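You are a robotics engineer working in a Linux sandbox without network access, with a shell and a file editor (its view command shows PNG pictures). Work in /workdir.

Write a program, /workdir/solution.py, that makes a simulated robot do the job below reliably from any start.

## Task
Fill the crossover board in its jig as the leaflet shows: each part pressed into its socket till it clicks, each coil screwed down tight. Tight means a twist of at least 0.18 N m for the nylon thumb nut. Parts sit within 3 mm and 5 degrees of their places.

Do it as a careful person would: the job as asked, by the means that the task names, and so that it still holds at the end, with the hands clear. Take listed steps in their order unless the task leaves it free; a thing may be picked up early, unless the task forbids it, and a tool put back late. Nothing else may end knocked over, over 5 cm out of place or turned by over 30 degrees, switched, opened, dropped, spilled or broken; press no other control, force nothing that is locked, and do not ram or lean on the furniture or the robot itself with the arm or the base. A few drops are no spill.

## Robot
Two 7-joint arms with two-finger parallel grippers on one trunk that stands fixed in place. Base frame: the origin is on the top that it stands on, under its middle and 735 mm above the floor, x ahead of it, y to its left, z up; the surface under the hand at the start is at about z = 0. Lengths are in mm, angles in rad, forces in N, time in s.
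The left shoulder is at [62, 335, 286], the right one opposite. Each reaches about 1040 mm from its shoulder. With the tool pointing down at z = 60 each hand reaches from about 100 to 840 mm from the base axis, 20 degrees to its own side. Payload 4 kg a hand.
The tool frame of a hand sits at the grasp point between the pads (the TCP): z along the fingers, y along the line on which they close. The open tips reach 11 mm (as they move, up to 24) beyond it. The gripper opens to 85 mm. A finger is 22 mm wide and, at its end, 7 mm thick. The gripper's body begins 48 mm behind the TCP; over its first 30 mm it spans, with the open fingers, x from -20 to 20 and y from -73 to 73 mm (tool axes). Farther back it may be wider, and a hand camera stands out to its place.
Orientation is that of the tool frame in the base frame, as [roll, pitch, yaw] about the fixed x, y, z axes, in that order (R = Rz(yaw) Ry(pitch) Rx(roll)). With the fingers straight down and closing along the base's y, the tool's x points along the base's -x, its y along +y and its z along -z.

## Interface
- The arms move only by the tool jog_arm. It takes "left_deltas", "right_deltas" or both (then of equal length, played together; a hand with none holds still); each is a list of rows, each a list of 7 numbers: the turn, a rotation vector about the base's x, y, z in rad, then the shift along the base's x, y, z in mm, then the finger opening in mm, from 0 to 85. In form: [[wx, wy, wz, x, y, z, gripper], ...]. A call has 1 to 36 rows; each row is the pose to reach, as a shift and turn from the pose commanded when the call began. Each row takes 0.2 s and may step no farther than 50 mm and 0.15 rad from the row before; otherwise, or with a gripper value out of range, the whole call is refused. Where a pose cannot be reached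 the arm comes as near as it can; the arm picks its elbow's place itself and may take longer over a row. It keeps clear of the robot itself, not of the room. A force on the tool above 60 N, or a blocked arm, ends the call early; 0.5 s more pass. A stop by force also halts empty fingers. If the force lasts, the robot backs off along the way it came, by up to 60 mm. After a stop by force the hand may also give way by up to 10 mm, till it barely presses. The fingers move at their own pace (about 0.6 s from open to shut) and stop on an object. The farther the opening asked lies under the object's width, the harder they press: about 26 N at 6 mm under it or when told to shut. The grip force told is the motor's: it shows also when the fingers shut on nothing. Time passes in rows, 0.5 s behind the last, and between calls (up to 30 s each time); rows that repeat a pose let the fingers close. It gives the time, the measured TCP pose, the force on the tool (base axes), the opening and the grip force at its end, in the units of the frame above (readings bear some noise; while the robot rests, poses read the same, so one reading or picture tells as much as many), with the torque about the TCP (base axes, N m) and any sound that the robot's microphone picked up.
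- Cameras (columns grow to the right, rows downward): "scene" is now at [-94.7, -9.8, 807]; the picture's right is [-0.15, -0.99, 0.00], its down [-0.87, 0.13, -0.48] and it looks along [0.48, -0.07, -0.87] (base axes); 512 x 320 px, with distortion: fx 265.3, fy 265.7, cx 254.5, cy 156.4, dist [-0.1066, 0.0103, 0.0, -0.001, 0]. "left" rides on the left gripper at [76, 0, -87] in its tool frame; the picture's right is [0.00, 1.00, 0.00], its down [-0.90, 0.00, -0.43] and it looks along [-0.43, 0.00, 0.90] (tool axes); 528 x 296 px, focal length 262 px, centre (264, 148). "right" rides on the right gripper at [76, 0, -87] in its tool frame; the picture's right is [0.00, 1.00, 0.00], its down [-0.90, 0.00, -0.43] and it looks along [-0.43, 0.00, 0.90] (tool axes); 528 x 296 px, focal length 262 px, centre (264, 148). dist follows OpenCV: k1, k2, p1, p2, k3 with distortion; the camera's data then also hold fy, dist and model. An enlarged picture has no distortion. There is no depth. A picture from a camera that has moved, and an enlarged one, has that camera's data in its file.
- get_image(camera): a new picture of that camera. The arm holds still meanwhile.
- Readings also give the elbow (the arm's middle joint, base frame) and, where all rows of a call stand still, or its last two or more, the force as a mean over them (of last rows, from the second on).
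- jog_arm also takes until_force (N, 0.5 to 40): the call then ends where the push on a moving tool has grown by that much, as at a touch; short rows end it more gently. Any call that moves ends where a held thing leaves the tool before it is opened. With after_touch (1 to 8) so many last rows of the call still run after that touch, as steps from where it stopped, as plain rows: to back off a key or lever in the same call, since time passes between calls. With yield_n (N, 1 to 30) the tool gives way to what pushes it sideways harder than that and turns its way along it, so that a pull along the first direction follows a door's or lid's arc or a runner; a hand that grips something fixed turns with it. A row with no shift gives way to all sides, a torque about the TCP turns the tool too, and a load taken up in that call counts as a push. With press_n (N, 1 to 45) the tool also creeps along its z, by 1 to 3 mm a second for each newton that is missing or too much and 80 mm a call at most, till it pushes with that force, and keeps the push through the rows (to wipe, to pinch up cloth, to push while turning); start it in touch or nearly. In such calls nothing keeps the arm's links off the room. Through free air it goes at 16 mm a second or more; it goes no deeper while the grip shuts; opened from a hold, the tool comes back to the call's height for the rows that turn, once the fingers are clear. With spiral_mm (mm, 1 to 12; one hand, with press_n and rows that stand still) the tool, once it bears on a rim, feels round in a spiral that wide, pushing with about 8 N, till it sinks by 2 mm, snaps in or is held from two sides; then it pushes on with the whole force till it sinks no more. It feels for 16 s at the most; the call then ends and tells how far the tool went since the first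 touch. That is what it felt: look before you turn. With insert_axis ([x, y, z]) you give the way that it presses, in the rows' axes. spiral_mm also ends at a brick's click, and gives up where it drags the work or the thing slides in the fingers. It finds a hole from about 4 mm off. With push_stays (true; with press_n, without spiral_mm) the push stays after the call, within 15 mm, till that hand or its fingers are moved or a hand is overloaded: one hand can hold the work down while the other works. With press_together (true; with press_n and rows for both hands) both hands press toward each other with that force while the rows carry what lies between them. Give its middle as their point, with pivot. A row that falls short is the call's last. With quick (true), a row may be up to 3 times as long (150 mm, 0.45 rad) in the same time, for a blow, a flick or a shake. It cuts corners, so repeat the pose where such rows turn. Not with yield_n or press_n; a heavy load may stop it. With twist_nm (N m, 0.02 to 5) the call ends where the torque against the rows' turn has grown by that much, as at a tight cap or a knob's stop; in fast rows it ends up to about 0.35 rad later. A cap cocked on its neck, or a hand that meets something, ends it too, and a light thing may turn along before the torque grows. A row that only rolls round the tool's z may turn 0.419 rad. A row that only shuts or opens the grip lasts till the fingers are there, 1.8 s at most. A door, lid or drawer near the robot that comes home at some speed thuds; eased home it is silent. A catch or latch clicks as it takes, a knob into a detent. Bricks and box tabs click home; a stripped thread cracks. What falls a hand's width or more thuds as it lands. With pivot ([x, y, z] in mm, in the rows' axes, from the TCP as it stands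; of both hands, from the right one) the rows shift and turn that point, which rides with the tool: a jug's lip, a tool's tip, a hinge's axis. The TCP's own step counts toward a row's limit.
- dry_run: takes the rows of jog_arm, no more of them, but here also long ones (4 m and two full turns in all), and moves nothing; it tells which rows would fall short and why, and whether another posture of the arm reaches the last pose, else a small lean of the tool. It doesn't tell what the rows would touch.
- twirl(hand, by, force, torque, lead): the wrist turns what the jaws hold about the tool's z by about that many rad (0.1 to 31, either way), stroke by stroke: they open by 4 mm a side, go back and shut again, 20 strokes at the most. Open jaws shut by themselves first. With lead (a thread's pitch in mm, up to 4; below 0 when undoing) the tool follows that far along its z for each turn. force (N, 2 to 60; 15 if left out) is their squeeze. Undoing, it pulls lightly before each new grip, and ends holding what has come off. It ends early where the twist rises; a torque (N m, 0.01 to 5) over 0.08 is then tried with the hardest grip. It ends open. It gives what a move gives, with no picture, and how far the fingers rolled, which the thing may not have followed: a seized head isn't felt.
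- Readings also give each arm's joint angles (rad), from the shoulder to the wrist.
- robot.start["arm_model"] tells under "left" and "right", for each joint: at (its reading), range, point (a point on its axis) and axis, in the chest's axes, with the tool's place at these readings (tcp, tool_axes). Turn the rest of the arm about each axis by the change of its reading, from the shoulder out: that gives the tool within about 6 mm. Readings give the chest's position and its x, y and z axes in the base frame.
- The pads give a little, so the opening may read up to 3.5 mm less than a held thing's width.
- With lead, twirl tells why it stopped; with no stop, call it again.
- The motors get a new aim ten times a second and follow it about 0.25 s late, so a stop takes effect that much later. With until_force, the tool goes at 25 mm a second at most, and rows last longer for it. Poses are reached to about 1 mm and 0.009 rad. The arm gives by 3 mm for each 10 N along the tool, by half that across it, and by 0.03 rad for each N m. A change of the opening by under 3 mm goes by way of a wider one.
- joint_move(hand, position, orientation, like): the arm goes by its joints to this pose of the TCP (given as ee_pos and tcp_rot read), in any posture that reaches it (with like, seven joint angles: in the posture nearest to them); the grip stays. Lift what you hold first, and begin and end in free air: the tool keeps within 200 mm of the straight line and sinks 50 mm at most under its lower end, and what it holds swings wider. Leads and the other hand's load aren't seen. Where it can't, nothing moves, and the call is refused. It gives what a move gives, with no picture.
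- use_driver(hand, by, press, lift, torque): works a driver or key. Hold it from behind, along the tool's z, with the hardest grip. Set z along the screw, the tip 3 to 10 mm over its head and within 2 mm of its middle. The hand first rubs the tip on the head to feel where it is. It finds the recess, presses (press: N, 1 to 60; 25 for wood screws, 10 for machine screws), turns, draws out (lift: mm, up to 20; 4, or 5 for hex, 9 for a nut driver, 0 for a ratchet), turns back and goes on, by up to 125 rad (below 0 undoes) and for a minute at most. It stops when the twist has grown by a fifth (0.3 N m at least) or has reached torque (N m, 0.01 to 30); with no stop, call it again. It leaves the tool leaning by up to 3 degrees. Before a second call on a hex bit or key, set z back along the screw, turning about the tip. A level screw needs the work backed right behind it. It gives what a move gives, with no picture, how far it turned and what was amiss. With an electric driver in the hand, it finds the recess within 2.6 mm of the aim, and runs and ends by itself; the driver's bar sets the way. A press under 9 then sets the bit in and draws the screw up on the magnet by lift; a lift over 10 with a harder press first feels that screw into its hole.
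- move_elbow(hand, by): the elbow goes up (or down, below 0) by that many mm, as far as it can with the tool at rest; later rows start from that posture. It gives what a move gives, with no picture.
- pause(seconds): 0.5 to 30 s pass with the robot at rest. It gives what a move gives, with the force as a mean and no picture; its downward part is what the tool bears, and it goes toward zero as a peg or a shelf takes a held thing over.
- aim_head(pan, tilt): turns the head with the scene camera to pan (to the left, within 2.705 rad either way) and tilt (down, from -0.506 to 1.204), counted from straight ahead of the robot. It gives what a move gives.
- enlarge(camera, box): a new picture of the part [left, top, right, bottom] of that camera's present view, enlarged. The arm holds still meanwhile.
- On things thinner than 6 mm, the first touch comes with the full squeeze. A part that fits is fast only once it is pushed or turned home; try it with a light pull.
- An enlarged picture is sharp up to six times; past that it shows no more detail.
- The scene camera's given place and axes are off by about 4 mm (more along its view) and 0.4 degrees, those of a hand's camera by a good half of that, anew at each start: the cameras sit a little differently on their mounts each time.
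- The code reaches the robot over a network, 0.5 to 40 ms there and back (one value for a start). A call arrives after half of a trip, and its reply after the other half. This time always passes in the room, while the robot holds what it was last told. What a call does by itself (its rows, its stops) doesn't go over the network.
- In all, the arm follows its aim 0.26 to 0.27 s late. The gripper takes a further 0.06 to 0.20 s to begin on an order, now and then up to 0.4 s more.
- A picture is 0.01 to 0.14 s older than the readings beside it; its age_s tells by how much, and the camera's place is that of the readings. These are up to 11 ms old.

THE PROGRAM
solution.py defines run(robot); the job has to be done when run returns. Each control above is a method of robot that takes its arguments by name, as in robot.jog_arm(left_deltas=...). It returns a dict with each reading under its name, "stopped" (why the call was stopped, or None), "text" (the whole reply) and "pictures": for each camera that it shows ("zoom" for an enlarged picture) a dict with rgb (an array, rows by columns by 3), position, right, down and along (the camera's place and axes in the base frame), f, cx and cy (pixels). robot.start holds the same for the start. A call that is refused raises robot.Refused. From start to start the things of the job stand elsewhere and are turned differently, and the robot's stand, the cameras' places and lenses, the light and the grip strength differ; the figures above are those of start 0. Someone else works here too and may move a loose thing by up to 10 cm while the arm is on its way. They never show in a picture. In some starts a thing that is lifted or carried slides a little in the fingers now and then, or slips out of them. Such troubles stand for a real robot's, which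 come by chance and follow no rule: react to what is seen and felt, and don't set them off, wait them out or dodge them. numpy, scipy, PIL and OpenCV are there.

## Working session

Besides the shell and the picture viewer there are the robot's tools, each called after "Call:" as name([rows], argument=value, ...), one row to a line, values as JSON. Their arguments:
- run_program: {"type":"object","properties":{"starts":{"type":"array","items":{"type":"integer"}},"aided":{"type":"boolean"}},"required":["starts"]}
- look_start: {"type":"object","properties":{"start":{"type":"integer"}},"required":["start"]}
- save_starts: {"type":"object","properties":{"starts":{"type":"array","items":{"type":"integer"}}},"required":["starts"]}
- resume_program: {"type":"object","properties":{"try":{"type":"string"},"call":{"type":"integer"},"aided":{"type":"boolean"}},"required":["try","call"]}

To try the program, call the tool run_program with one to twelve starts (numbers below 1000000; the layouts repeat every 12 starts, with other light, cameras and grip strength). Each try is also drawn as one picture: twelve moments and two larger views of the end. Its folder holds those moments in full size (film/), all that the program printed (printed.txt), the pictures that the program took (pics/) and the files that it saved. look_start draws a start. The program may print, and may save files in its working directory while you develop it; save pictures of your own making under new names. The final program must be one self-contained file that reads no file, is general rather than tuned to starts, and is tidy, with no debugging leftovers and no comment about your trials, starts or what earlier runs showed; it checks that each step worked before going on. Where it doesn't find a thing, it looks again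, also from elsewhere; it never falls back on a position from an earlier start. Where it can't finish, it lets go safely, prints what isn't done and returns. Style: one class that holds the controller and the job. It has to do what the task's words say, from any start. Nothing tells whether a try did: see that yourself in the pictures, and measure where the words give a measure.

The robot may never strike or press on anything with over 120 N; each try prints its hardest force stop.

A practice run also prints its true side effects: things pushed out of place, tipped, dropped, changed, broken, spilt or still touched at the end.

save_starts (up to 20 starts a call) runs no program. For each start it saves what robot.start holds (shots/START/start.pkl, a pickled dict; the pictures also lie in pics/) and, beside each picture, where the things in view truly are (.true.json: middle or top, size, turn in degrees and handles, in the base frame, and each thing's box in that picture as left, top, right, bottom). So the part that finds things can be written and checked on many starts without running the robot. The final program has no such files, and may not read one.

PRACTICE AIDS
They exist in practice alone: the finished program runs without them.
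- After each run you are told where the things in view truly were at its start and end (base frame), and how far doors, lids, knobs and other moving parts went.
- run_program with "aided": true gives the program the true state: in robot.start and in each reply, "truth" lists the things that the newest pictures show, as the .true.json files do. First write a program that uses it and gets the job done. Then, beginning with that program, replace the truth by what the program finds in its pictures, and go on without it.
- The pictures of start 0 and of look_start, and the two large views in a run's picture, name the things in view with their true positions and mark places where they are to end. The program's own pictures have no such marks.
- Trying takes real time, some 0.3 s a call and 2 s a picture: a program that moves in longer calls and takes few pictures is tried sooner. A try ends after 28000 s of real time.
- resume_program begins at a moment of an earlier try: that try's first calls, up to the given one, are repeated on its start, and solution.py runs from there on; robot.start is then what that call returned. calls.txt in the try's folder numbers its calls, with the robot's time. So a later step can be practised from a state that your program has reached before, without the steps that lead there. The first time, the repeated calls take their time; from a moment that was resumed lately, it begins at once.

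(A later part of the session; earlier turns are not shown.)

View /workdir/my/a.png

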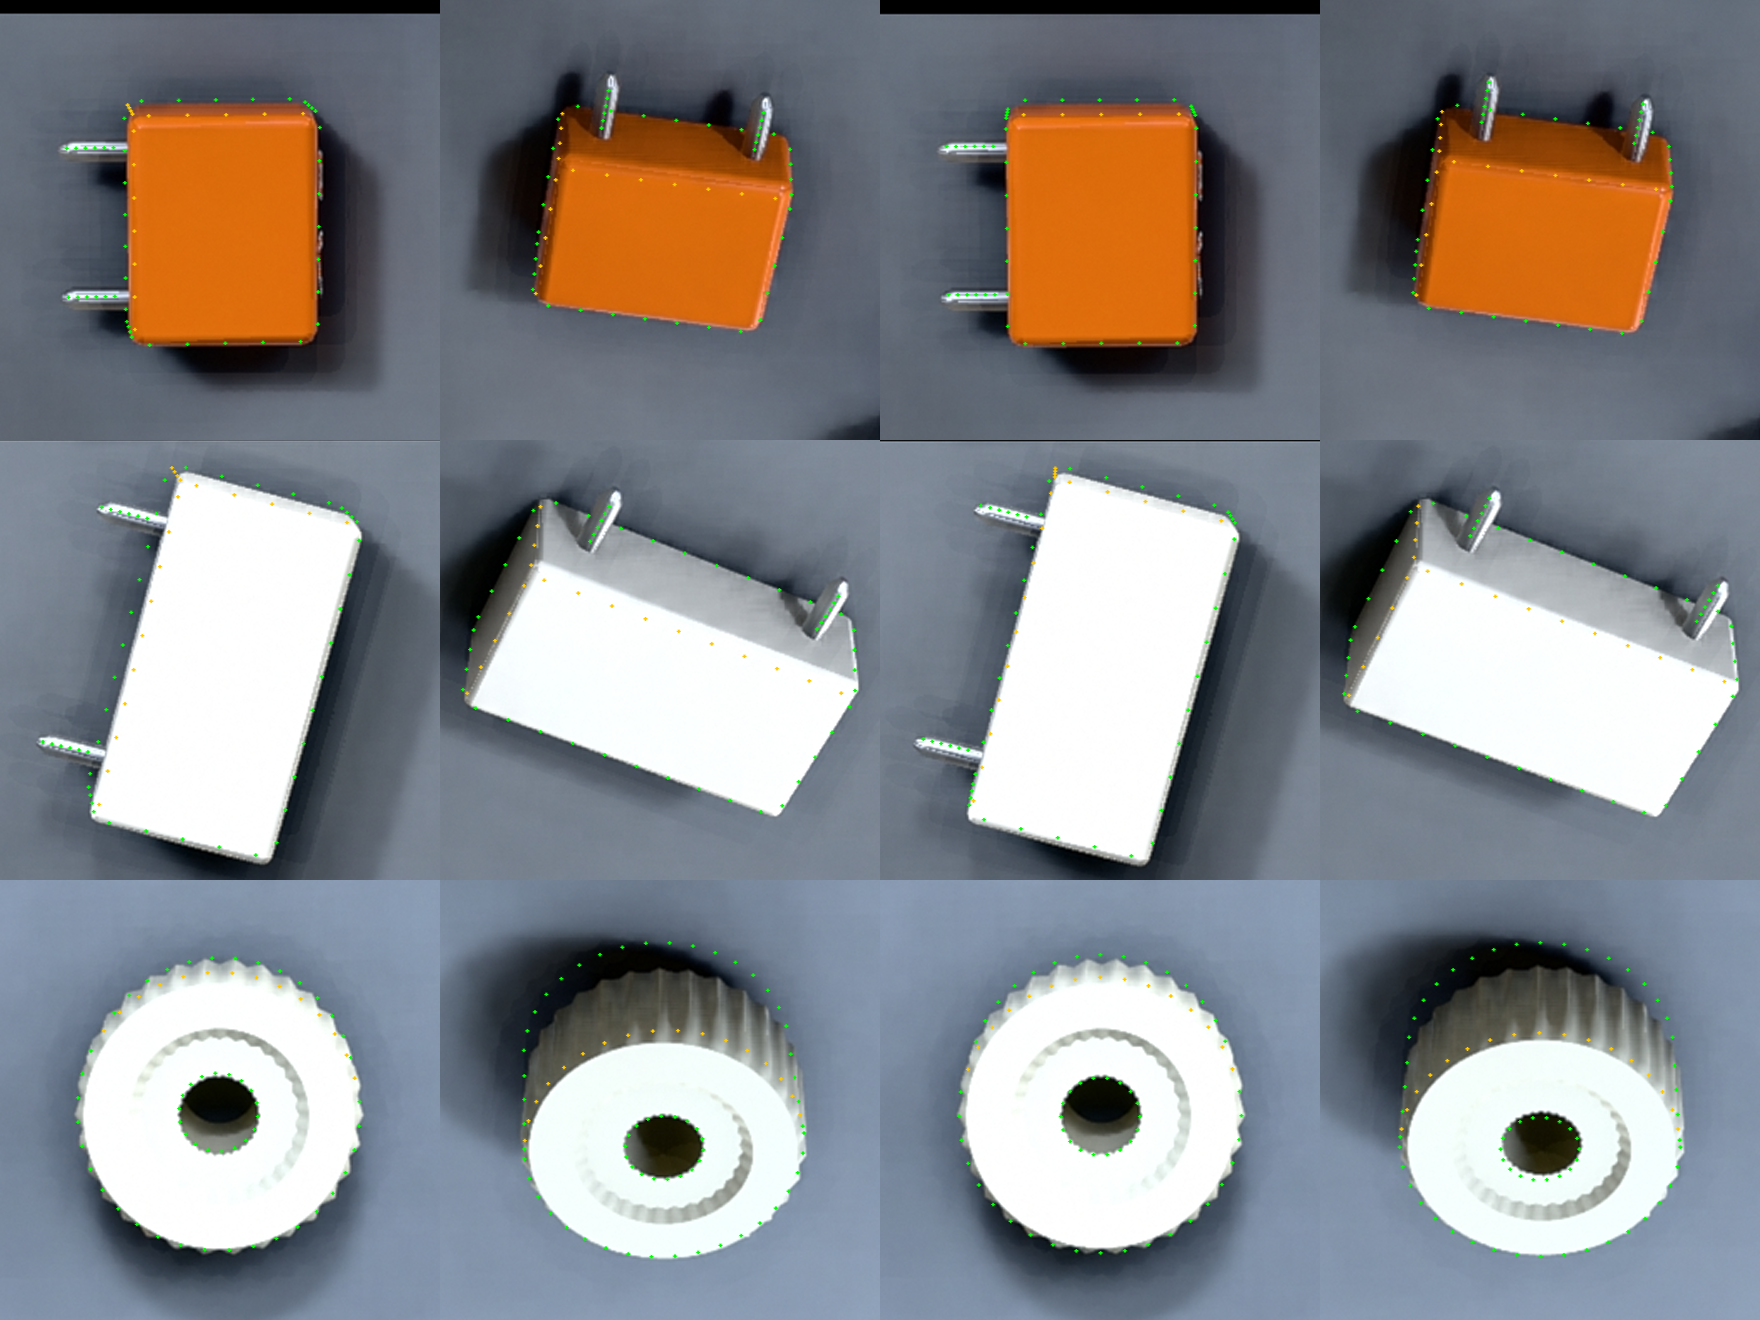

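```bash
cd /workdir; ls; wc -l src/*.py *.py; cat src/00_head.py src/10_geometry.py
```

```text
ba.py
ba2.py
dev.py
dims.py
e1.py
e2.py
e3.py
kin.py
my
off.py
pics
runs
sheet.py
shots
solution.py
src
start0
t.py
t2.py
   58 src/00_head.py
  158 src/10_geometry.py
  207 src/20_fit.py
   19 src/25_colour.py
   65 ba.py
   22 ba2.py
  106 dev.py
   14 dims.py
   18 e1.py
   41 e2.py
   40 e3.py
   71 kin.py
   17 off.py
   12 sheet.py
  217 solution.py
   18 t.py
   24 t2.py
 1107 total
"""Fill the crossover board: coils onto their studs, thumb nuts tight, then the plug-in parts.

The plug-in parts lie on their sides. One hand picks a part up, the other takes it over by its top
end, and presses it into its socket. Things are measured by fitting their edges in enlarged pictures
of the hand cameras, which are first calibrated on the rings of the sockets.

Lengths are in mm and poses are 4 x 4 matrices. A part's frame sits in the middle of its body, with
x along its row of pins and z from the pins to its top. The board's frame sits on top of its middle
socket, with x toward the studs.
"""
from functools import lru_cache
from itertools import product
from types import SimpleNamespace as Record

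import cv2
import numpy as np
from scipy.optimize import least_squares
from scipy.spatial.transform import Rotation

HANDS = ("left", "right")
DEG = np.pi / 180
X, Y, Z = np.eye(3)


def kind_of_part(colour, size, pitch=0.0, bore=0.0, is_round=False, keyed=False):
    return Record(colour=colour, half=np.array(size) / 2, pitch=pitch, bore=bore, is_round=is_round, keyed=keyed)


KINDS = {
    "large coil": kind_of_part("coil", (55, 55, 24), bore=7.4, is_round=True),
    "medium coil": kind_of_part("coil", (45, 45, 20), bore=7.4, is_round=True),
    "small coil": kind_of_part("coil", (35, 35, 17), bore=7.4, is_round=True),
    "thumb nut": kind_of_part("white", (23.6, 23.6, 14), bore=6.6, is_round=True),
    "resistor": kind_of_part("white", (30, 11, 16), pitch=21),
    "red capacitor": kind_of_part("red", (26, 11, 20), pitch=18),
    "yellow capacitor": kind_of_part("yellow", (32, 18, 28), pitch=24),
    "blue capacitor": kind_of_part("blue", (20, 20, 34), pitch=8, is_round=True),
    "fuse": kind_of_part("orange", (20, 9, 16), pitch=13),
    "grey terminal block": kind_of_part("grey", (21, 14, 17), pitch=10.5, keyed=True),
    "green terminal block": kind_of_part("green", (21, 14, 17), pitch=10.5, keyed=True),
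}
PIN_LENGTH = 6.0

# The leaflet: each stud's coil and place, and in their order the parts with their sockets (x, y, turn).
# A terminal block has its wire holes on its +y face, which the turn brings to the board's front.
STUDS = (("large coil", 57, 88), ("medium coil", 57, 0), ("small coil", 57, -85))
SOCKETS = (
    ("resistor", 0, 76, 0), ("resistor", 0, 0, 0), ("resistor", 0, -38, 0),
    ("red capacitor", -48, 66, 90), ("red capacitor", -48, -66, 90),
    ("yellow capacitor", 0, 38, 0), ("yellow capacitor", 0, -76, 0),
    ("blue capacitor", 0, 114, 0), ("blue capacitor", 0, -114, 0),
    ("fuse", -48, 22, 90),
    ("green terminal block", -48, 110, 90), ("grey terminal block", -48, -22, 90), ("grey terminal block", -48, -110, 90),
)
SOCKET_HEIGHT = 7.0
SOCKET_LEVEL = 20.7
STUD_EXCESS = 10.0


# ---------------------------------------------------------------- poses and solids

def unit(v):
    v = np.asarray(v, float)
    return v / np.maximum(np.linalg.norm(v, axis=-1, keepdims=True), 1e-9)


def turn(axis, angle):
    """Rotation matrices about the coordinate axis 0, 1 or 2, for an angle or an array of angles."""
    c, s = np.cos(angle), np.sin(angle)
    i, j = (axis + 1) % 3, (axis + 2) % 3
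    R = np.zeros(np.shape(angle) + (3, 3))
    R[..., axis, axis] = 1
    R[..., i, i], R[..., j, j], R[..., j, i], R[..., i, j] = c, c, s, -s
    return R


def spin(vector):
    return Rotation.from_rotvec(vector).as_matrix()


def spin_of(R):
    return Rotation.from_matrix(R).as_rotvec()


def axes(z, x):
    """The rotation with this z axis whose x axis is nearest to the given one."""
    z = unit(z)
    y = unit(np.cross(z, x))
    return np.stack([np.cross(y, z), y, z + 0 * y], -1)


def pose(p=(0, 0, 0), R=np.eye(3)):
    p, R = np.asarray(p, float), np.asarray(R, float)
    T = np.zeros(np.broadcast_shapes(p.shape[:-1], R.shape[:-2]) + (4, 4))
    T[..., :3, :3], T[..., :3, 3], T[..., 3, 3] = R, p, 1
    return T


def inverse(T):
    return np.linalg.inv(T)


def placed(T, points):
    """Points (n, 3) given in the frame or frames T, in the outer frame."""
    return np.asarray(points, float) @ np.swapaxes(T[..., :3, :3], -1, -2) + T[..., None, :3, 3]


def shifted(T, by):
    return pose(T[..., :3, 3] + by, T[..., :3, :3])


def gap(A, B):
    """Distance and angle between two poses."""
    return np.linalg.norm(A[:3, 3] - B[:3, 3]), np.linalg.norm(spin_of(A[:3, :3] @ B[:3, :3].T))


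def solid(T, half, is_round=False):
    """A box, or a cylinder about its z axis."""
    return Record(T=T, half=np.asarray(half, float), is_round=is_round)


def block(x, y, z, T=np.eye(4), is_round=False):
    """The solid between these limits in the frame T."""
    limits = np.sort([x, y, z], axis=1)
    return solid(T @ pose(limits.mean(1)), (limits[:, 1] - limits[:, 0]) / 2, is_round)


def moved(T, solids):
    return [solid(T @ s.T, s.half, s.is_round) for s in solids]


def distance_to(solids, points):
    """Signed distance from points (.., 3) to the nearest of the solids."""
    nearest = np.full(points.shape[:-1], np.inf)
    for s in solids:
        local = np.abs((points - s.T[:3, 3]) @ s.T[:3, :3])
        out = local - s.half
        if s.is_round:
            out[..., 0], out[..., 1] = np.hypot(local[..., 0], local[..., 1]) - s.half[0], -s.half[0]
        inside = np.minimum(np.maximum(np.maximum(out[..., 0], out[..., 1]), out[..., 2]), 0)
        out = np.maximum(out, 0)
        nearest = np.minimum(nearest, np.sqrt(np.einsum("...i,...i", out, out)) + inside)
    return nearest


def skin(s, spacing):
    """Points on a solid's surface."""
    ticks = [np.linspace(-h, h, int(np.ceil(2 * h / spacing)) + 1) for h in s.half]
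    grid = np.stack(np.meshgrid(*ticks), -1).reshape(-1, 3)
    grid = grid[np.isclose(np.abs(grid), s.half).any(1)]
    if s.is_round:
        grid[:, :2] = unit(grid[:, :2]) * np.abs(grid[:, :2]).max(1, keepdims=True)
    return placed(s.T, grid)


def hidden(solids, points, eye, swell=0.0):
    """Whether one of the solids stands between the eye and each point."""
    result = np.zeros(points.shape[:-1], bool)
    for s in solids:
        start = (points - s.T[:3, 3]) @ s.T[:3, :3]
        way = (eye - points) @ s.T[:3, :3] + 1e-9
        ends = (-(s.half + swell) - start) / way, (s.half + swell - start) / way
        enter, leave = np.minimum(*ends), np.maximum(*ends)
        if s.is_round:
            a, b = (way[..., :2] ** 2).sum(-1), (way * start)[..., :2].sum(-1)
            root = np.sqrt(np.maximum(b * b - a * ((start[..., :2] ** 2).sum(-1) - (s.half[0] + swell) ** 2), 0))
            enter[..., 0], leave[..., 0] = (-b - root) / a, (-b + root) / a
        result |= np.maximum(enter.max(-1), 0) < np.minimum(leave.min(-1), 1)
    return result


def part_solids(name, T=np.eye(4)):
    """A part's body, and a slab round its pins."""
    kind = KINDS[name]
    solids = [solid(T, kind.half, kind.is_round)]
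    if kind.pitch:
        w, foot = kind.pitch / 2 + 0.7, -kind.half[2]
        solids.append(block((-w, w), (-0.7, 0.7), (foot - PIN_LENGTH, foot), T))
    return solids


def tip_reach(opening):
    """How far the finger tips stand beyond the TCP."""
    return np.sqrt(57.5 ** 2 - (opening / 2 - 5.5) ** 2) - 33.3


def finger_solids(opening):
    tip, solids = tip_reach(opening), []
    for x, inner, outer, back, front in ((11, 0, 7, 37.5, 0), (7.5, 7, 13.2, 40, 6.5), (12, 0, 31, 57, 38)):
        solids += [block((-x, x), side * (opening / 2 + np.array([inner, outer])), (tip - back, tip - front))
                   for side in (1, -1)]
    return solids


def hand_solids(opening):
    """The gripper with its cameras and the wrist, in the tool frame."""
    span = max(66, opening / 2 + 31)
    return finger_solids(opening) + [
        block((-20, 20), (-span, span), (-100, min(-48, tip_reach(opening) - 57))),
        block((-20, 20), (opening / 2 - 6, span), (-60, tip_reach(opening) - 55)),
        block((-20, 20), (6 - opening / 2, -span), (-60, tip_reach(opening) - 55)),
        block((-38, 38), (-38, 38), (-275, -100), is_round=True),
        block((-53, -30), (-17, 17), (-123, -82)),
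        block((64, 100), (-14, 14), (-117, -81)),
        block((35, 70), (-6, 6), (-127, -103)),
        block((35, 80), (-46, 46), (-170, -131)),
    ]


@lru_cache(maxsize=None)
def hand_skin(opening):
    """Points on the fingers, and points on the rest of the hand."""
    solids = hand_solids(opening)
    return (np.vstack([skin(s, 5.5) for s in solids[:2]] + [skin(s, 8) for s in solids[2:4]]),
            np.vstack([skin(s, 14) for s in solids[4:6]] + [skin(s, 24) for s in solids[6:]]))
```

```bash
cd /workdir; cat src/20_fit.py src/25_colour.py; cat kin.py; cat dev.py
```

```text
# ---------------------------------------------------------------- fitting shapes to pictures

EDGE, TUBE, PIN, MARK = range(4)


def project(view, points):
    local = (points - view.T[:3, 3]) @ view.T[:3, :3]
    return view.centre + view.f * local[..., :2] / np.maximum(local[..., 2:], 1)


def on_level(view, pixels, z):
    """Where the rays through these pixels meet the height z."""
    flat = (np.asarray(pixels, float) - view.centre) / view.f
    ray = np.concatenate([flat, np.ones_like(flat[..., :1])], -1) @ view.T[:3, :3].T
    return view.T[:3, 3] + ray * (z - view.T[2, 3]) / np.minimum(ray[..., 2:], -1e-3)


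def in_picture(view, pixels, border=2):
    return ((pixels >= border) & (pixels < np.array(view.rgb.shape[1::-1]) - 1 - border)).all(-1)


def sample(image, pixels):
    """The image's values at a two-dimensional array of pixels."""
    return cv2.remap(image, pixels.astype(np.float32), None, cv2.INTER_LINEAR, borderMode=cv2.BORDER_REPLICATE)


@lru_cache(maxsize=None)
def edges_of(name):
    """Points along a part's edges: place, direction, the two faces' normals, rounding and sort."""
    kind, rows = KINDS[name], []
    half, bevel = kind.half, 0.3 if kind.bore else 0.8

    def along(length):
        return np.linspace(1.5 - length, length - 1.5, max(4, int(length * 0.7)))

    if kind.is_round:
        for angle, end in product(np.arange(36) * 10 * DEG, (1, -1)):
            out, way = turn(2, angle) @ X, turn(2, angle) @ Y
            rows.append((out * (half[0] - bevel) + end * Z * (half[2] - bevel), way, out, end * Z, bevel, EDGE))
            if kind.bore and round(angle / DEG) % 20 == 0:
                rows.append((out * kind.bore / 2 + end * Z * half[2], way, end * Z, end * Z, 0, MARK))
        if kind.colour != "coil":
            rows += [(z * Z, side * Z, 0 * Z, 0 * Z, half[0], TUBE) for z in along(half[2]) for side in (1, -1)]
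    else:
        for i, a, b in product(range(3), (1, -1), (1, -1)):
            way, n1, n2 = np.roll(np.eye(3), -i, 0) * [[1], [a], [b]]
            rows += [((n1 + n2) * (half - bevel) + way * t, way, n1, n2, bevel, EDGE) for t in along(half[i])]
    if kind.pitch:
        rows += [(side * kind.pitch / 2 * X - (half[2] + d) * Z, Z, 0 * Z, 0 * Z, 0, PIN)
                 for side in (1, -1) for d in np.linspace(1.2, 5.2, 6)]
    if kind.keyed:
        for x, (out, way), side, t in product((5.4, -5.4), ((X, Z), (Z, X)), (3, -3), (1.4, -1.4)):
            rows.append((np.array([x, half[1], -0.5]) + side * out + t * way, way, Y, Y, 0, MARK))
    point, way, n1, n2, radius, sort = map(np.array, zip(*rows))
    return Record(point=point, way=way, n1=n1, n2=n2, radius=radius, sort=sort)


def outline(name, T, view, blinds=()):
    """A part's edges at one or many poses: places, pixels, outward normals in the picture and weights."""
    e, kind = edges_of(name), KINDS[name]
    R = T[..., :3, :3]
    eye = (view.T[:3, 3] - T[..., None, :3, 3]) @ R
    sight = unit(eye - e.point)
    facing = (sight * e.n1).sum(-1), (sight * e.n2).sum(-1)
    front, back = np.maximum(*facing), np.minimum(*facing)
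    out = unit(np.cross(e.way, sight))
    out *= np.where((out * (e.n1 + e.n2)).sum(-1) < 0, -1, 1)[..., None]
    crease = (back > 0) & (e.sort == EDGE)
    local = e.point + e.radius[:, None] * np.where(crease[..., None], unit(e.n1 + e.n2), out)
    weight = np.where(crease, 0.4 * np.clip(back * 8, 0, 1), front > 0)
    weight = np.where(e.sort == MARK, np.clip(front * 4 - 0.8, 0, 1), weight)
    steep = np.abs((sight * e.way).sum(-1)) > 0.95
    weight = np.where((e.sort == TUBE) | (e.sort == PIN), ~steep, weight)
    pins = e.sort == PIN
    weight[..., pins] *= ~hidden(part_solids(name)[:1], local[..., pins, :], eye, 0.6)
    points = placed(T, local) if T.ndim == 2 else local @ np.swapaxes(R, -1, -2) + T[:, None, :3, 3]
    pixels = project(view, points)
    way = project(view, points + e.way @ np.swapaxes(R, -1, -2)) - pixels
    normal = unit(way[..., ::-1] * [1, -1])
    outward = project(view, points + out @ np.swapaxes(R, -1, -2)) - pixels
    normal *= np.where((normal * outward).sum(-1) < 0, -1, 1)[..., None]
    weight *= in_picture(view, pixels) & ~hidden(blinds, points, view.T[:3, 3], 0.7)
    rim = ((e.sort == EDGE) & ~crease) | (e.sort == TUBE)
    return Record(points=points, pixels=pixels, normal=normal, weight=weight, rim=rim, pins=pins, kind=kind)


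def edge_tensor(view):
    """The colour gradient's structure tensor, in units of the picture's faint edges."""
    if view.tensor is None:
        image = cv2.GaussianBlur(np.sqrt(view.rgb.astype(np.float32) + 6), (0, 0), 0.9)
        gx, gy = cv2.Sobel(image, cv2.CV_32F, 1, 0) / 8, cv2.Sobel(image, cv2.CV_32F, 0, 1) / 8
        tensor = np.dstack([(gx * gx).sum(-1), (gx * gy).sum(-1), (gy * gy).sum(-1)])
        grain = np.sqrt(np.median(tensor[..., 0] + tensor[..., 2]))
        view.tensor = tensor / max(0.16, 3 * grain) ** 2
    return view.tensor


def edge_strength(tensor, normal):
    """How strong an edge with this normal is."""
    c, s = normal[..., 0], normal[..., 1]
    across = tensor[..., 0] * c * c + 2 * tensor[..., 1] * c * s + tensor[..., 2] * s * s
    along = tensor[..., 0] + tensor[..., 2] - across
    return np.maximum(np.sqrt(np.maximum(across, 0)) - 0.8 * np.sqrt(np.maximum(along, 0)), 0)


def pixels_per_mm(view, point):
    return view.f / max((point - view.T[:3, 3]) @ view.T[:3, 2], 1)


def rough_fits(name, views, poses, shifts, slack, count):
    """The best of these poses, each at the best of the shifts, by edges within the slack and by colour."""
    centre, total = poses[:, :3, 3].mean(0), 0
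    bins = turn(2, np.arange(12) * 15 * DEG)[:, :2, 0]
    for view in views:
        scale = pixels_per_mm(view, centre)
        size = 2 * int(slack * scale) + 1
        strength = [edge_strength(edge_tensor(view), normal).astype(np.float32) for normal in bins]
        maps = [cv2.blur(cv2.dilate(s / (s + 1), np.ones((size, size))), (size, size)) - 0.4 for s in strength]
        colour = colour_map(view, KINDS[name].colour)
        maps = np.pad(np.array(maps + [0.5 * (colour - 0.5)], np.float32), ((0, 0), (1, 1), (1, 1)))
        _, height, width = maps.shape
        move = np.rint(project(view, centre + shifts) - project(view, centre)).astype(np.int32)
        scores = []
        for some in np.array_split(poses, 1 + len(poses) * len(shifts) // 12000):
            o = outline(name, some, view, view.blinds if len(poses) < 200 else ())
            order = np.argsort(-o.weight, 1, kind="stable")[:, :(o.weight > 0).sum(1).max():1 + (len(poses) > 500)]
            pixels, normal = (np.take_along_axis(a, order[..., None], 1) for a in (o.pixels, o.normal))
            weight, rim = (np.take_along_axis(a, order, 1) for a in (o.weight, o.rim))
            layer = np.rint(np.arctan2(normal[..., 1], normal[..., 0]) / (15 * DEG)).astype(np.int32) % 12
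            score = 0
            for at, layers, weights in ((pixels, layer, weight),
                                        ((pixels - normal * (slack + 1) * scale)[:, ::2], 12, (weight * rim)[:, ::2] * 2)):
                at = np.rint(at).astype(np.int32) + 1
                u = np.clip(at[..., 0, None] + move[:, 0], 0, width - 1)
                v = np.clip(at[..., 1, None] + move[:, 1], 0, height - 1)
                found = maps.ravel()[(np.asarray(layers)[..., None] * height + v) * width + u]
                score = score + (weights[:, None].astype(np.float32) @ found)[:, 0]
            scores.append(score)
        total = total + np.vstack(scores)
    best, fits = total.argmax(1), []
    for k in np.argsort(-total.max(1)):
        T = shifted(poses[k], shifts[best[k]])
        if all(gap(T, other)[0] > 2 * slack or gap(T, other)[1] > 14 * DEG for other in fits):
            fits.append(T)
        if len(fits) == count:
            break
    return fits


def fine_fit(name, views, T, prior, reaches=(2.5, 2, 1.5, 1.2, 0.9, 0.6, 0.5, 0.4)):
    """Pull a pose onto the edges in the views. The prior is a pose and a 6 x 6 stiffness (shift, turn)."""
    home, stiffness = prior
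    for reach in reaches:
        A = stiffness + np.diag([0.1] * 3 + [10] * 3)
        b = stiffness @ np.r_[home[:3, 3] - T[:3, 3], spin_of(home[:3, :3] @ T[:3, :3].T)]
        for view in views:
            o, scale = outline(name, T, view, view.blinds), pixels_per_mm(view, T[:3, 3])
            use = o.weight > 0
            if use.sum() < 4:
                continue
            span = np.where(o.pins[use], max(reach, 1.5), max(reach, 1.5 / scale))[:, None]
            steps = span * np.linspace(-1, 1, 41)
            normal = o.normal[use, None]
            strength = edge_strength(sample(edge_tensor(view), o.pixels[use, None] + normal * steps[..., None] * scale), normal)
            peaks = (strength[:, 1:-1] >= strength[:, :-2]) & (strength[:, 1:-1] > strength[:, 2:])
            merit = peaks * np.sqrt(strength[:, 1:-1]) * (1 - 0.7 * (steps / span)[:, 1:-1] ** 2)
            k, rows = merit.argmax(1) + 1, np.arange(len(steps))
            blurred = np.minimum(strength, 3)
            offset = np.where(o.pins[use], (blurred * steps).sum(1) / (blurred.sum(1) + 1e-6), steps[rows, k])
            found = np.where(o.pins[use], strength.max(1), strength[rows, k] * (merit.max(1) > 0))
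            weight = o.weight[use] * found / (found + 1) / (1 + (offset / (0.5 * span[:, 0])) ** 2) / 0.3 ** 2
            points = o.points[use]
            way = np.stack([((project(view, points + d) - o.pixels[use]) * normal[:, 0]).sum(-1) for d in np.eye(3)], -1)
            J = np.hstack([way, np.cross(points - T[:3, 3], way)]) / scale
            A, b = A + J.T @ (J * weight[:, None]), b + J.T @ (weight * offset)
        step = np.linalg.solve(A, b)
        T = pose(T[:3, 3] + step[:3], spin(step[3:]) @ T[:3, :3])
    return T


def judge(name, views, T):
    """How well a pose explains the views: a score to compare poses, and shares that edges and colour bear out."""
    score, rims, colours, pins = 0, [], [], []
    for view in views:
        o, scale = outline(name, T, view, view.blinds), pixels_per_mm(view, T[:3, 3])
        normal = o.normal[:, None]
        steps = np.where(o.pins, 0.9, 0.3)[:, None, None] * np.linspace(-1, 1, 7)[:, None] * scale
        strength = edge_strength(sample(edge_tensor(view), o.pixels[:, None] + normal * steps), normal).max(1)
        strength = strength / (strength + 1)
        colour = sample(colour_map(view, o.kind.colour), o.pixels[:, None] + normal * scale * np.array([[-1.2], [1.5]]))
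        score += o.weight @ (strength - 0.35 + 0.4 * o.rim * (colour[:, 0] - colour[:, 1] - 0.3))
        seen = o.weight > 0
        rims += list(strength[seen & o.rim])
        colours += list(colour[seen & o.rim, 0])
        pins += list(strength[seen & o.pins])
    share = [np.sum(v) / max(len(v), least) for v, least in ((rims, 10), (colours, 10), (pins, 1))]
    return Record(T=T, score=score, edges=share[0], colour=share[1], pins=share[2], pins_seen=len(pins))


def stiffness_of(R, shift, angle):
    """Stiffness for a prior with these spreads (mm, degrees) along and about the axes R."""
    K = np.zeros((6, 6))
    K[:3, :3] = R / np.square(shift) @ R.T
    K[3:, 3:] = R / np.square(np.multiply(angle, DEG)) @ R.T
    return K


HUES = {"red": (345, 10), "orange": (10, 36), "yellow": (38, 66), "green": (95, 158), "blue": (200, 250)}


def colour_map(view, colour):
    """Where a picture has a kind's colour, from 0 to 1."""
    if colour not in view.colours:
        rgb = cv2.GaussianBlur(view.rgb.astype(np.float32) / 255, (0, 0), 0.8)
        hue, saturation, value = cv2.split(cv2.cvtColor(rgb, cv2.COLOR_RGB2HSV))
        if colour in HUES:
            low, high = HUES[colour]
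            result = ((hue - low) % 360 < (high - low) % 360) & (saturation > 0.5) & (value > 0.1)
        elif colour == "white":
            result = (saturation < 0.25) & (value > 1.35 * np.median(value))
        else:
            result = np.full(value.shape, 0.5)
        view.colours[colour] = result.astype(np.float32)
    return view.colours[colour]

def turn(axis, angle):
    """Rotation matrices about a coordinate axis (0, 1, 2) for an array of angles."""
    angle = np.asarray(angle, float)
    c, s = np.cos(angle), np.sin(angle)
    i, j = (axis + 1) % 3, (axis + 2) % 3
    R = np.zeros(angle.shape + (3, 3))
    R[..., axis, axis] = 1
    R[..., i, i], R[..., j, j], R[..., j, i], R[..., i, j] = c, c, s, -s
    return R

def unit(v):
    v = np.asarray(v, float)
    return v / np.maximum(np.linalg.norm(v, axis=-1, keepdims=True), 1e-9)

def wrap(a):
    return (a + np.pi) % (2 * np.pi) - np.pi

class Arm:
    """Kinematics of one seven-joint arm."""

    def __init__(self, model, chest):
        P, A = np.array(model["point"]), unit(model["axis"])
        P = np.vstack([P, model["tcp"]]) + chest
        R = np.array(model["tool_axes"]).T
        for i, angle in enumerate(model["at"]):
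            back = Rotation.from_rotvec(-angle * A[i]).as_matrix()
            P[i + 1:] = (P[i + 1:] - P[i]) @ back.T + P[i]
            A[i + 1:] = A[i + 1:] @ back.T
            R = back @ R
        self.axes = np.abs(A).argmax(1)
        self.sign = np.sign(A[np.arange(7), self.axes])
        self.base, self.links, self.tool = P[0], np.diff(P, axis=0), np.round(R)
        self.low, self.high = np.array(model["range"]).T
        self.shoulder = np.array([P[0, 0], P[0, 1], P[1, 2]])
        self.upper, self.fore, self.hand = np.diff(P[[1, 3, 5, 7], 2])

    def forward(self, q):
        """The joints' places with the TCP's (.., 8, 3) and the tool's axes."""
        q = np.asarray(q, float)
        R, places = np.eye(3), [np.broadcast_to(self.base, q.shape[:-1] + (3,))]
        for i in range(7):
            R = R @ turn(self.axes[i], self.sign[i] * q[..., i])
            places.append(places[-1] + R @ self.links[i])
        return np.stack(places, -2), R @ self.tool

    def inverse(self, p, R, swivel, shoulder_side=1, wrist_side=1):
        """Joint angles for tool poses and elbow swivels (broadcast), and their margin to the limits."""
        wrist = p - self.hand * R[..., 2]
        aim = wrist - self.shoulder + np.zeros(np.shape(swivel) + (3,))
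        for _ in range(3):
            d = np.linalg.norm(aim, axis=-1)
            a, b, n = self.upper, self.fore, unit(aim)
            bend = np.arccos(np.clip((d * d - a * a - b * b) / (2 * a * b), -1, 1))
            up = unit([0, 0, 1] - n * n[..., 2:])
            out = up * np.cos(swivel)[..., None] + np.cross(n, up) * np.sin(swivel)[..., None]
            lift = np.arctan2(b * np.sin(bend), a + b * np.cos(bend))[..., None]
            z = n * np.cos(lift) + out * np.sin(lift)
            y = np.cross(out, n)
            U = np.stack([np.cross(y, z), y, z], -1)
            W = np.swapaxes(U @ turn(1, bend), -1, -2) @ R @ self.tool.T
            q = np.concatenate([self.zyz(U, shoulder_side), bend[..., None], self.zyz(W, wrist_side)], -1) * self.sign
            miss = wrist - self.forward(q)[0][..., 5, :]
            aim = aim + miss
        margin = np.minimum(q - self.low, self.high - q).min(-1)
        return q, np.where(np.linalg.norm(miss, axis=-1) < 4, margin, -1.0)

    @staticmethod
    def zyz(R, side):
        return np.stack([np.arctan2(side * R[..., 1, 2], side * R[..., 0, 2]),
                         side * np.arccos(np.clip(R[..., 2, 2], -1, 1)),
                         np.arctan2(side * R[..., 2, 1], -side * R[..., 2, 0])], -1)
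import numpy as np, pickle, cv2, time
from scipy.spatial.transform import Rotation as Rot
def rz(a): return Rot.from_rotvec([0,0,a]).as_matrix()
def rx(a): return Rot.from_rotvec([a,0,0]).as_matrix()
def ry(a): return Rot.from_rotvec([0,a,0]).as_matrix()
DOWN=np.diag([-1.,1,-1])
D=np.pi/180
class Dev:
    def __init__(s, robot):
        s.r=robot; s.last=robot.start; s.grip={h:min(85,robot.start[h+'_opening']) for h in('left','right')}; s.log=[]
    def pose(s,h):
        return np.array(s.last[h+'_ee_pos'],float), Rot.from_euler('xyz',s.last[h+'_tcp_rot']).as_matrix()
    def call(s,name,**k):
        t=time.time(); r=getattr(s.r,name)(**k)
        if 'left_ee_pos' in r: s.last=r
        if r.get('stopped'): print('STOPPED',name,r['stopped'])
        return r
    def rows(s,h,p,R,g,step=40,ast=0.14,n=None):
        p0,R0=s.pose(h); w=Rot.from_matrix(R@R0.T).as_rotvec(); d=np.array(p,float)-p0
        n=n or max(1,int(np.ceil(max(np.linalg.norm(d)/step,np.linalg.norm(w)/ast))))
        return [[*map(float,w*i/n),*map(float,d*i/n),float(g)] for i in range(1,n+1)]
    def move(s,h,p,R=None,g=None,step=40,hold=0,**k):
        if R is None: R=s.pose(h)[1]
        if g is not None: s.grip[h]=g
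        rows=s.rows(h,p,R,s.grip[h],step); rows+=[rows[-1]]*hold
        return s.call('jog_arm',**{h+'_deltas':rows},**k)
    def setgrip(s,h,g):
        s.grip[h]=g
        return s.call('jog_arm',**{h+'_deltas':[[0,0,0,0,0,0,g]]})
    def keep(s,name,r):
        p=list(r['pictures'].values())[0]
        s.log.append(dict(name=name,pic=p,state={k:v for k,v in s.last.items() if k not in('pictures','text')},truth=r.get('truth')))
        pickle.dump(s.log,open('log.pkl','wb'))
        return p
    def shot(s,name,cam): return s.keep(name,s.call('get_image',camera=cam))
    def zoom(s,name,cam,box): return s.keep(name,s.call('enlarge',camera=cam,box=[int(b) for b in box]))
    def campose(s,h):
        p,R=s.pose(h); return p+R@[76,0,-87], R@np.array([[0,1,0],[-.9018,0,-.4321],[-.4321,0,.9018]]).T
    def zoomat(s,name,h,P,w):
        c,R=s.campose(h); q=R.T@(np.array(P)-c); u=264+262*q[0]/q[2]; v=148+262*q[1]/q[2]
        hh=w*296/528
        u=np.clip(u,w/2,528-w/2); v=np.clip(v,hh/2,296-hh/2)
        return s.zoom(name,h,[u-w/2,v-hh/2,u+w/2,v+hh/2])
    def lookpose(s,P,R,dist,off=0):
        d=R@ry(off)@np.array([-.4321,0,.9018]); return np.array(P)-d*dist-R@[76,0,-87]
    def show(s,h,tag=''):
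        l=s.last; print(tag,'t',l['time'],'p',l[h+'_ee_pos'],'rot',l[h+'_tcp_rot'],'F',l[h+'_contact_force'],'T',l[h+'_ft_torque'],'op',l[h+'_opening'],'gf',l[h+'_gripper_force'],'q',l[h+'_joint angles'], [x for x in l['text'].split('\n') if not x.startswith(('left','right','time','chest','head'))])
Rotation=Rot
np.set_printoptions(precision=2,suppress=True,linewidth=200)
def frame(z,x):
    z=unit(z); x=unit(np.array(x,float)-z*np.dot(z,x)); return np.stack([x,np.cross(z,x),z],1)
def jm(d,h,p,R,sw=None,tag=''):
    if not hasattr(d,'arms'): d.arms={k:Arm(d.r.start['arm_model'][k],d.r.start['chest position']) for k in('left','right')}
    a=d.arms[h]; S=np.radians(np.arange(-100,101,10.)) if sw is None else np.radians([float(sw)])
    q,m=a.inverse(np.array(p,float),R,S); i=np.argmax(np.minimum(m,.45)-.1*np.abs(S))
    t0=d.last['time']; t=time.time()
    try: r=d.call('joint_move',hand=h,position=[float(x) for x in p],orientation=Rot.from_matrix(R).as_euler('xyz').tolist(),like=q[i].tolist())
    except d.r.Refused as e: print('REFUSED',tag,e,q[i],m[i]); return False
    pp,RR=d.pose(h)
    print(tag,'jm dt',round(r['time']-t0,1),'real',round(time.time()-t,1),'sw',round(S[i]/D),'m',m[i].round(2),'err',pp-p,Rot.from_matrix(RR@R.T).as_rotvec()*1000,'q',q[i],'dq',np.array(r[h+'_joint angles'])-q[i],[x for x in r['text'].split('\n') if not x.startswith(('left','right','time','chest','head'))])
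    return True
def scenezoom(d,name,P,w):
    c=d.scene; q=np.array([c['right'],c['down'],c['along']])@(np.array(P)-c['position']); x=q[:2]/q[2]; r2=x@x
    x=x*(1+c['dist'][0]*r2+c['dist'][1]*r2*r2); u=c['cx']+c['f']*x[0]; v=c['cy']+c['fy']*x[1]; hh=w*320/512
    u=np.clip(u,w/2,512-w/2); v=np.clip(v,hh/2,320-hh/2)
    return d.zoom(name,'scene',[u-w/2,v-hh/2,u+w/2,v+hh/2])
class Dev2(Dev):
    def __init__(s,robot):
        super().__init__(robot); s.cmd={h:s.pose(h) for h in('left','right')}
        s.arms={k:Arm(robot.start['arm_model'][k],robot.start['chest position']) for k in('left','right')}
    def q(s,h): return np.array(s.last[h+'_joint angles'])
    def play(s,paths,**k):
        n=max(len(v) for v in paths.values()); out=None
        for i in range(0,n,36):
            a={}
            for h,v in paths.items():
                v=(v+[v[-1]]*n)[i:min(n,i+36)]; p0,R0=s.cmd[h]
                a[h+'_deltas']=[[*map(float,Rot.from_matrix(R@R0.T).as_rotvec()),*map(float,p-p0),float(s.grip[h])] for p,R in v]; s.cmd[h]=v[-1]
            out=s.call('jog_arm',**a,**k)
            if out['stopped'] or 'press_n' in k:
                for h in paths: s.cmd[h]=s.pose(h)
                break
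        return out
    def linepath(s,h,p,R=None,step=40):
        p0,R0=s.cmd[h]; R=R0 if R is None else R; p=np.array(p,float); w=Rot.from_matrix(R@R0.T).as_rotvec()
        n=max(1,int(np.ceil(max(np.linalg.norm(p-p0)/step,np.linalg.norm(w)/.14))))
        return [(p0+(p-p0)*i/n,Rot.from_rotvec(w*i/n).as_matrix()@R0) for i in range(1,n+1)]
    def move(s,h,p,R=None,g=None,step=40,hold=0,**k):
        if g is not None: s.grip[h]=g
        v=s.linepath(h,p,R,step); return s.play({h:v+[v[-1]]*hold},**k)
    def jpath(s,h,p,R):
        a=s.arms[h]; S=np.radians(np.arange(-60,61,10.)); q,m=a.inverse(np.array(p,float),R,S); i=np.argmax(np.minimum(m,.45)-.2*np.abs(S))
        if m[i]<0.05: print('margin',m[i],q[i])
        P,RR=a.forward(s.q(h)+(q[i]-s.q(h))*np.linspace(0,1,200)[:,None]); P=P[:,-1]
        c=np.r_[0,np.cumsum(np.maximum(np.linalg.norm(np.diff(P,axis=0),axis=1)/42,Rot.from_matrix(RR[1:]@RR[:-1].transpose(0,2,1)).magnitude()/.13))]
        n=int(np.ceil(c[-1])); idx=np.searchsorted(c,c[-1]*np.arange(1,n)/n)
        s.want=q[i]
        return [(P[j],RR[j]) for j in idx]+[(np.array(p,float),R)]
    def go(s,**t):
        t0=s.last['time']; v={h:s.jpath(h,*x) for h,x in t.items()}; s.play(v)
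        for h,x in t.items():
            p,R=s.pose(h); print(h,'rows',len(v[h]),'dt',round(s.last['time']-t0,1),'err',p-x[0],Rot.from_matrix(R@x[1].T).as_rotvec()*1000,'q',s.q(h),'want',s.want,[x for x in s.last['text'].split('\n') if not x.startswith(('left','right','time','chest','head'))])
    def fine(s,h,p,R,n=2):
        for _ in range(n):
            pm,Rm=s.pose(h); pc,Rc=s.cmd[h]; s.move(h,pc+p-pm,R@Rm.T@Rc,hold=1); pm,Rm=s.pose(h)
            print('  fine',pm-p,Rot.from_matrix(Rm@R.T).as_rotvec()*1000)
```

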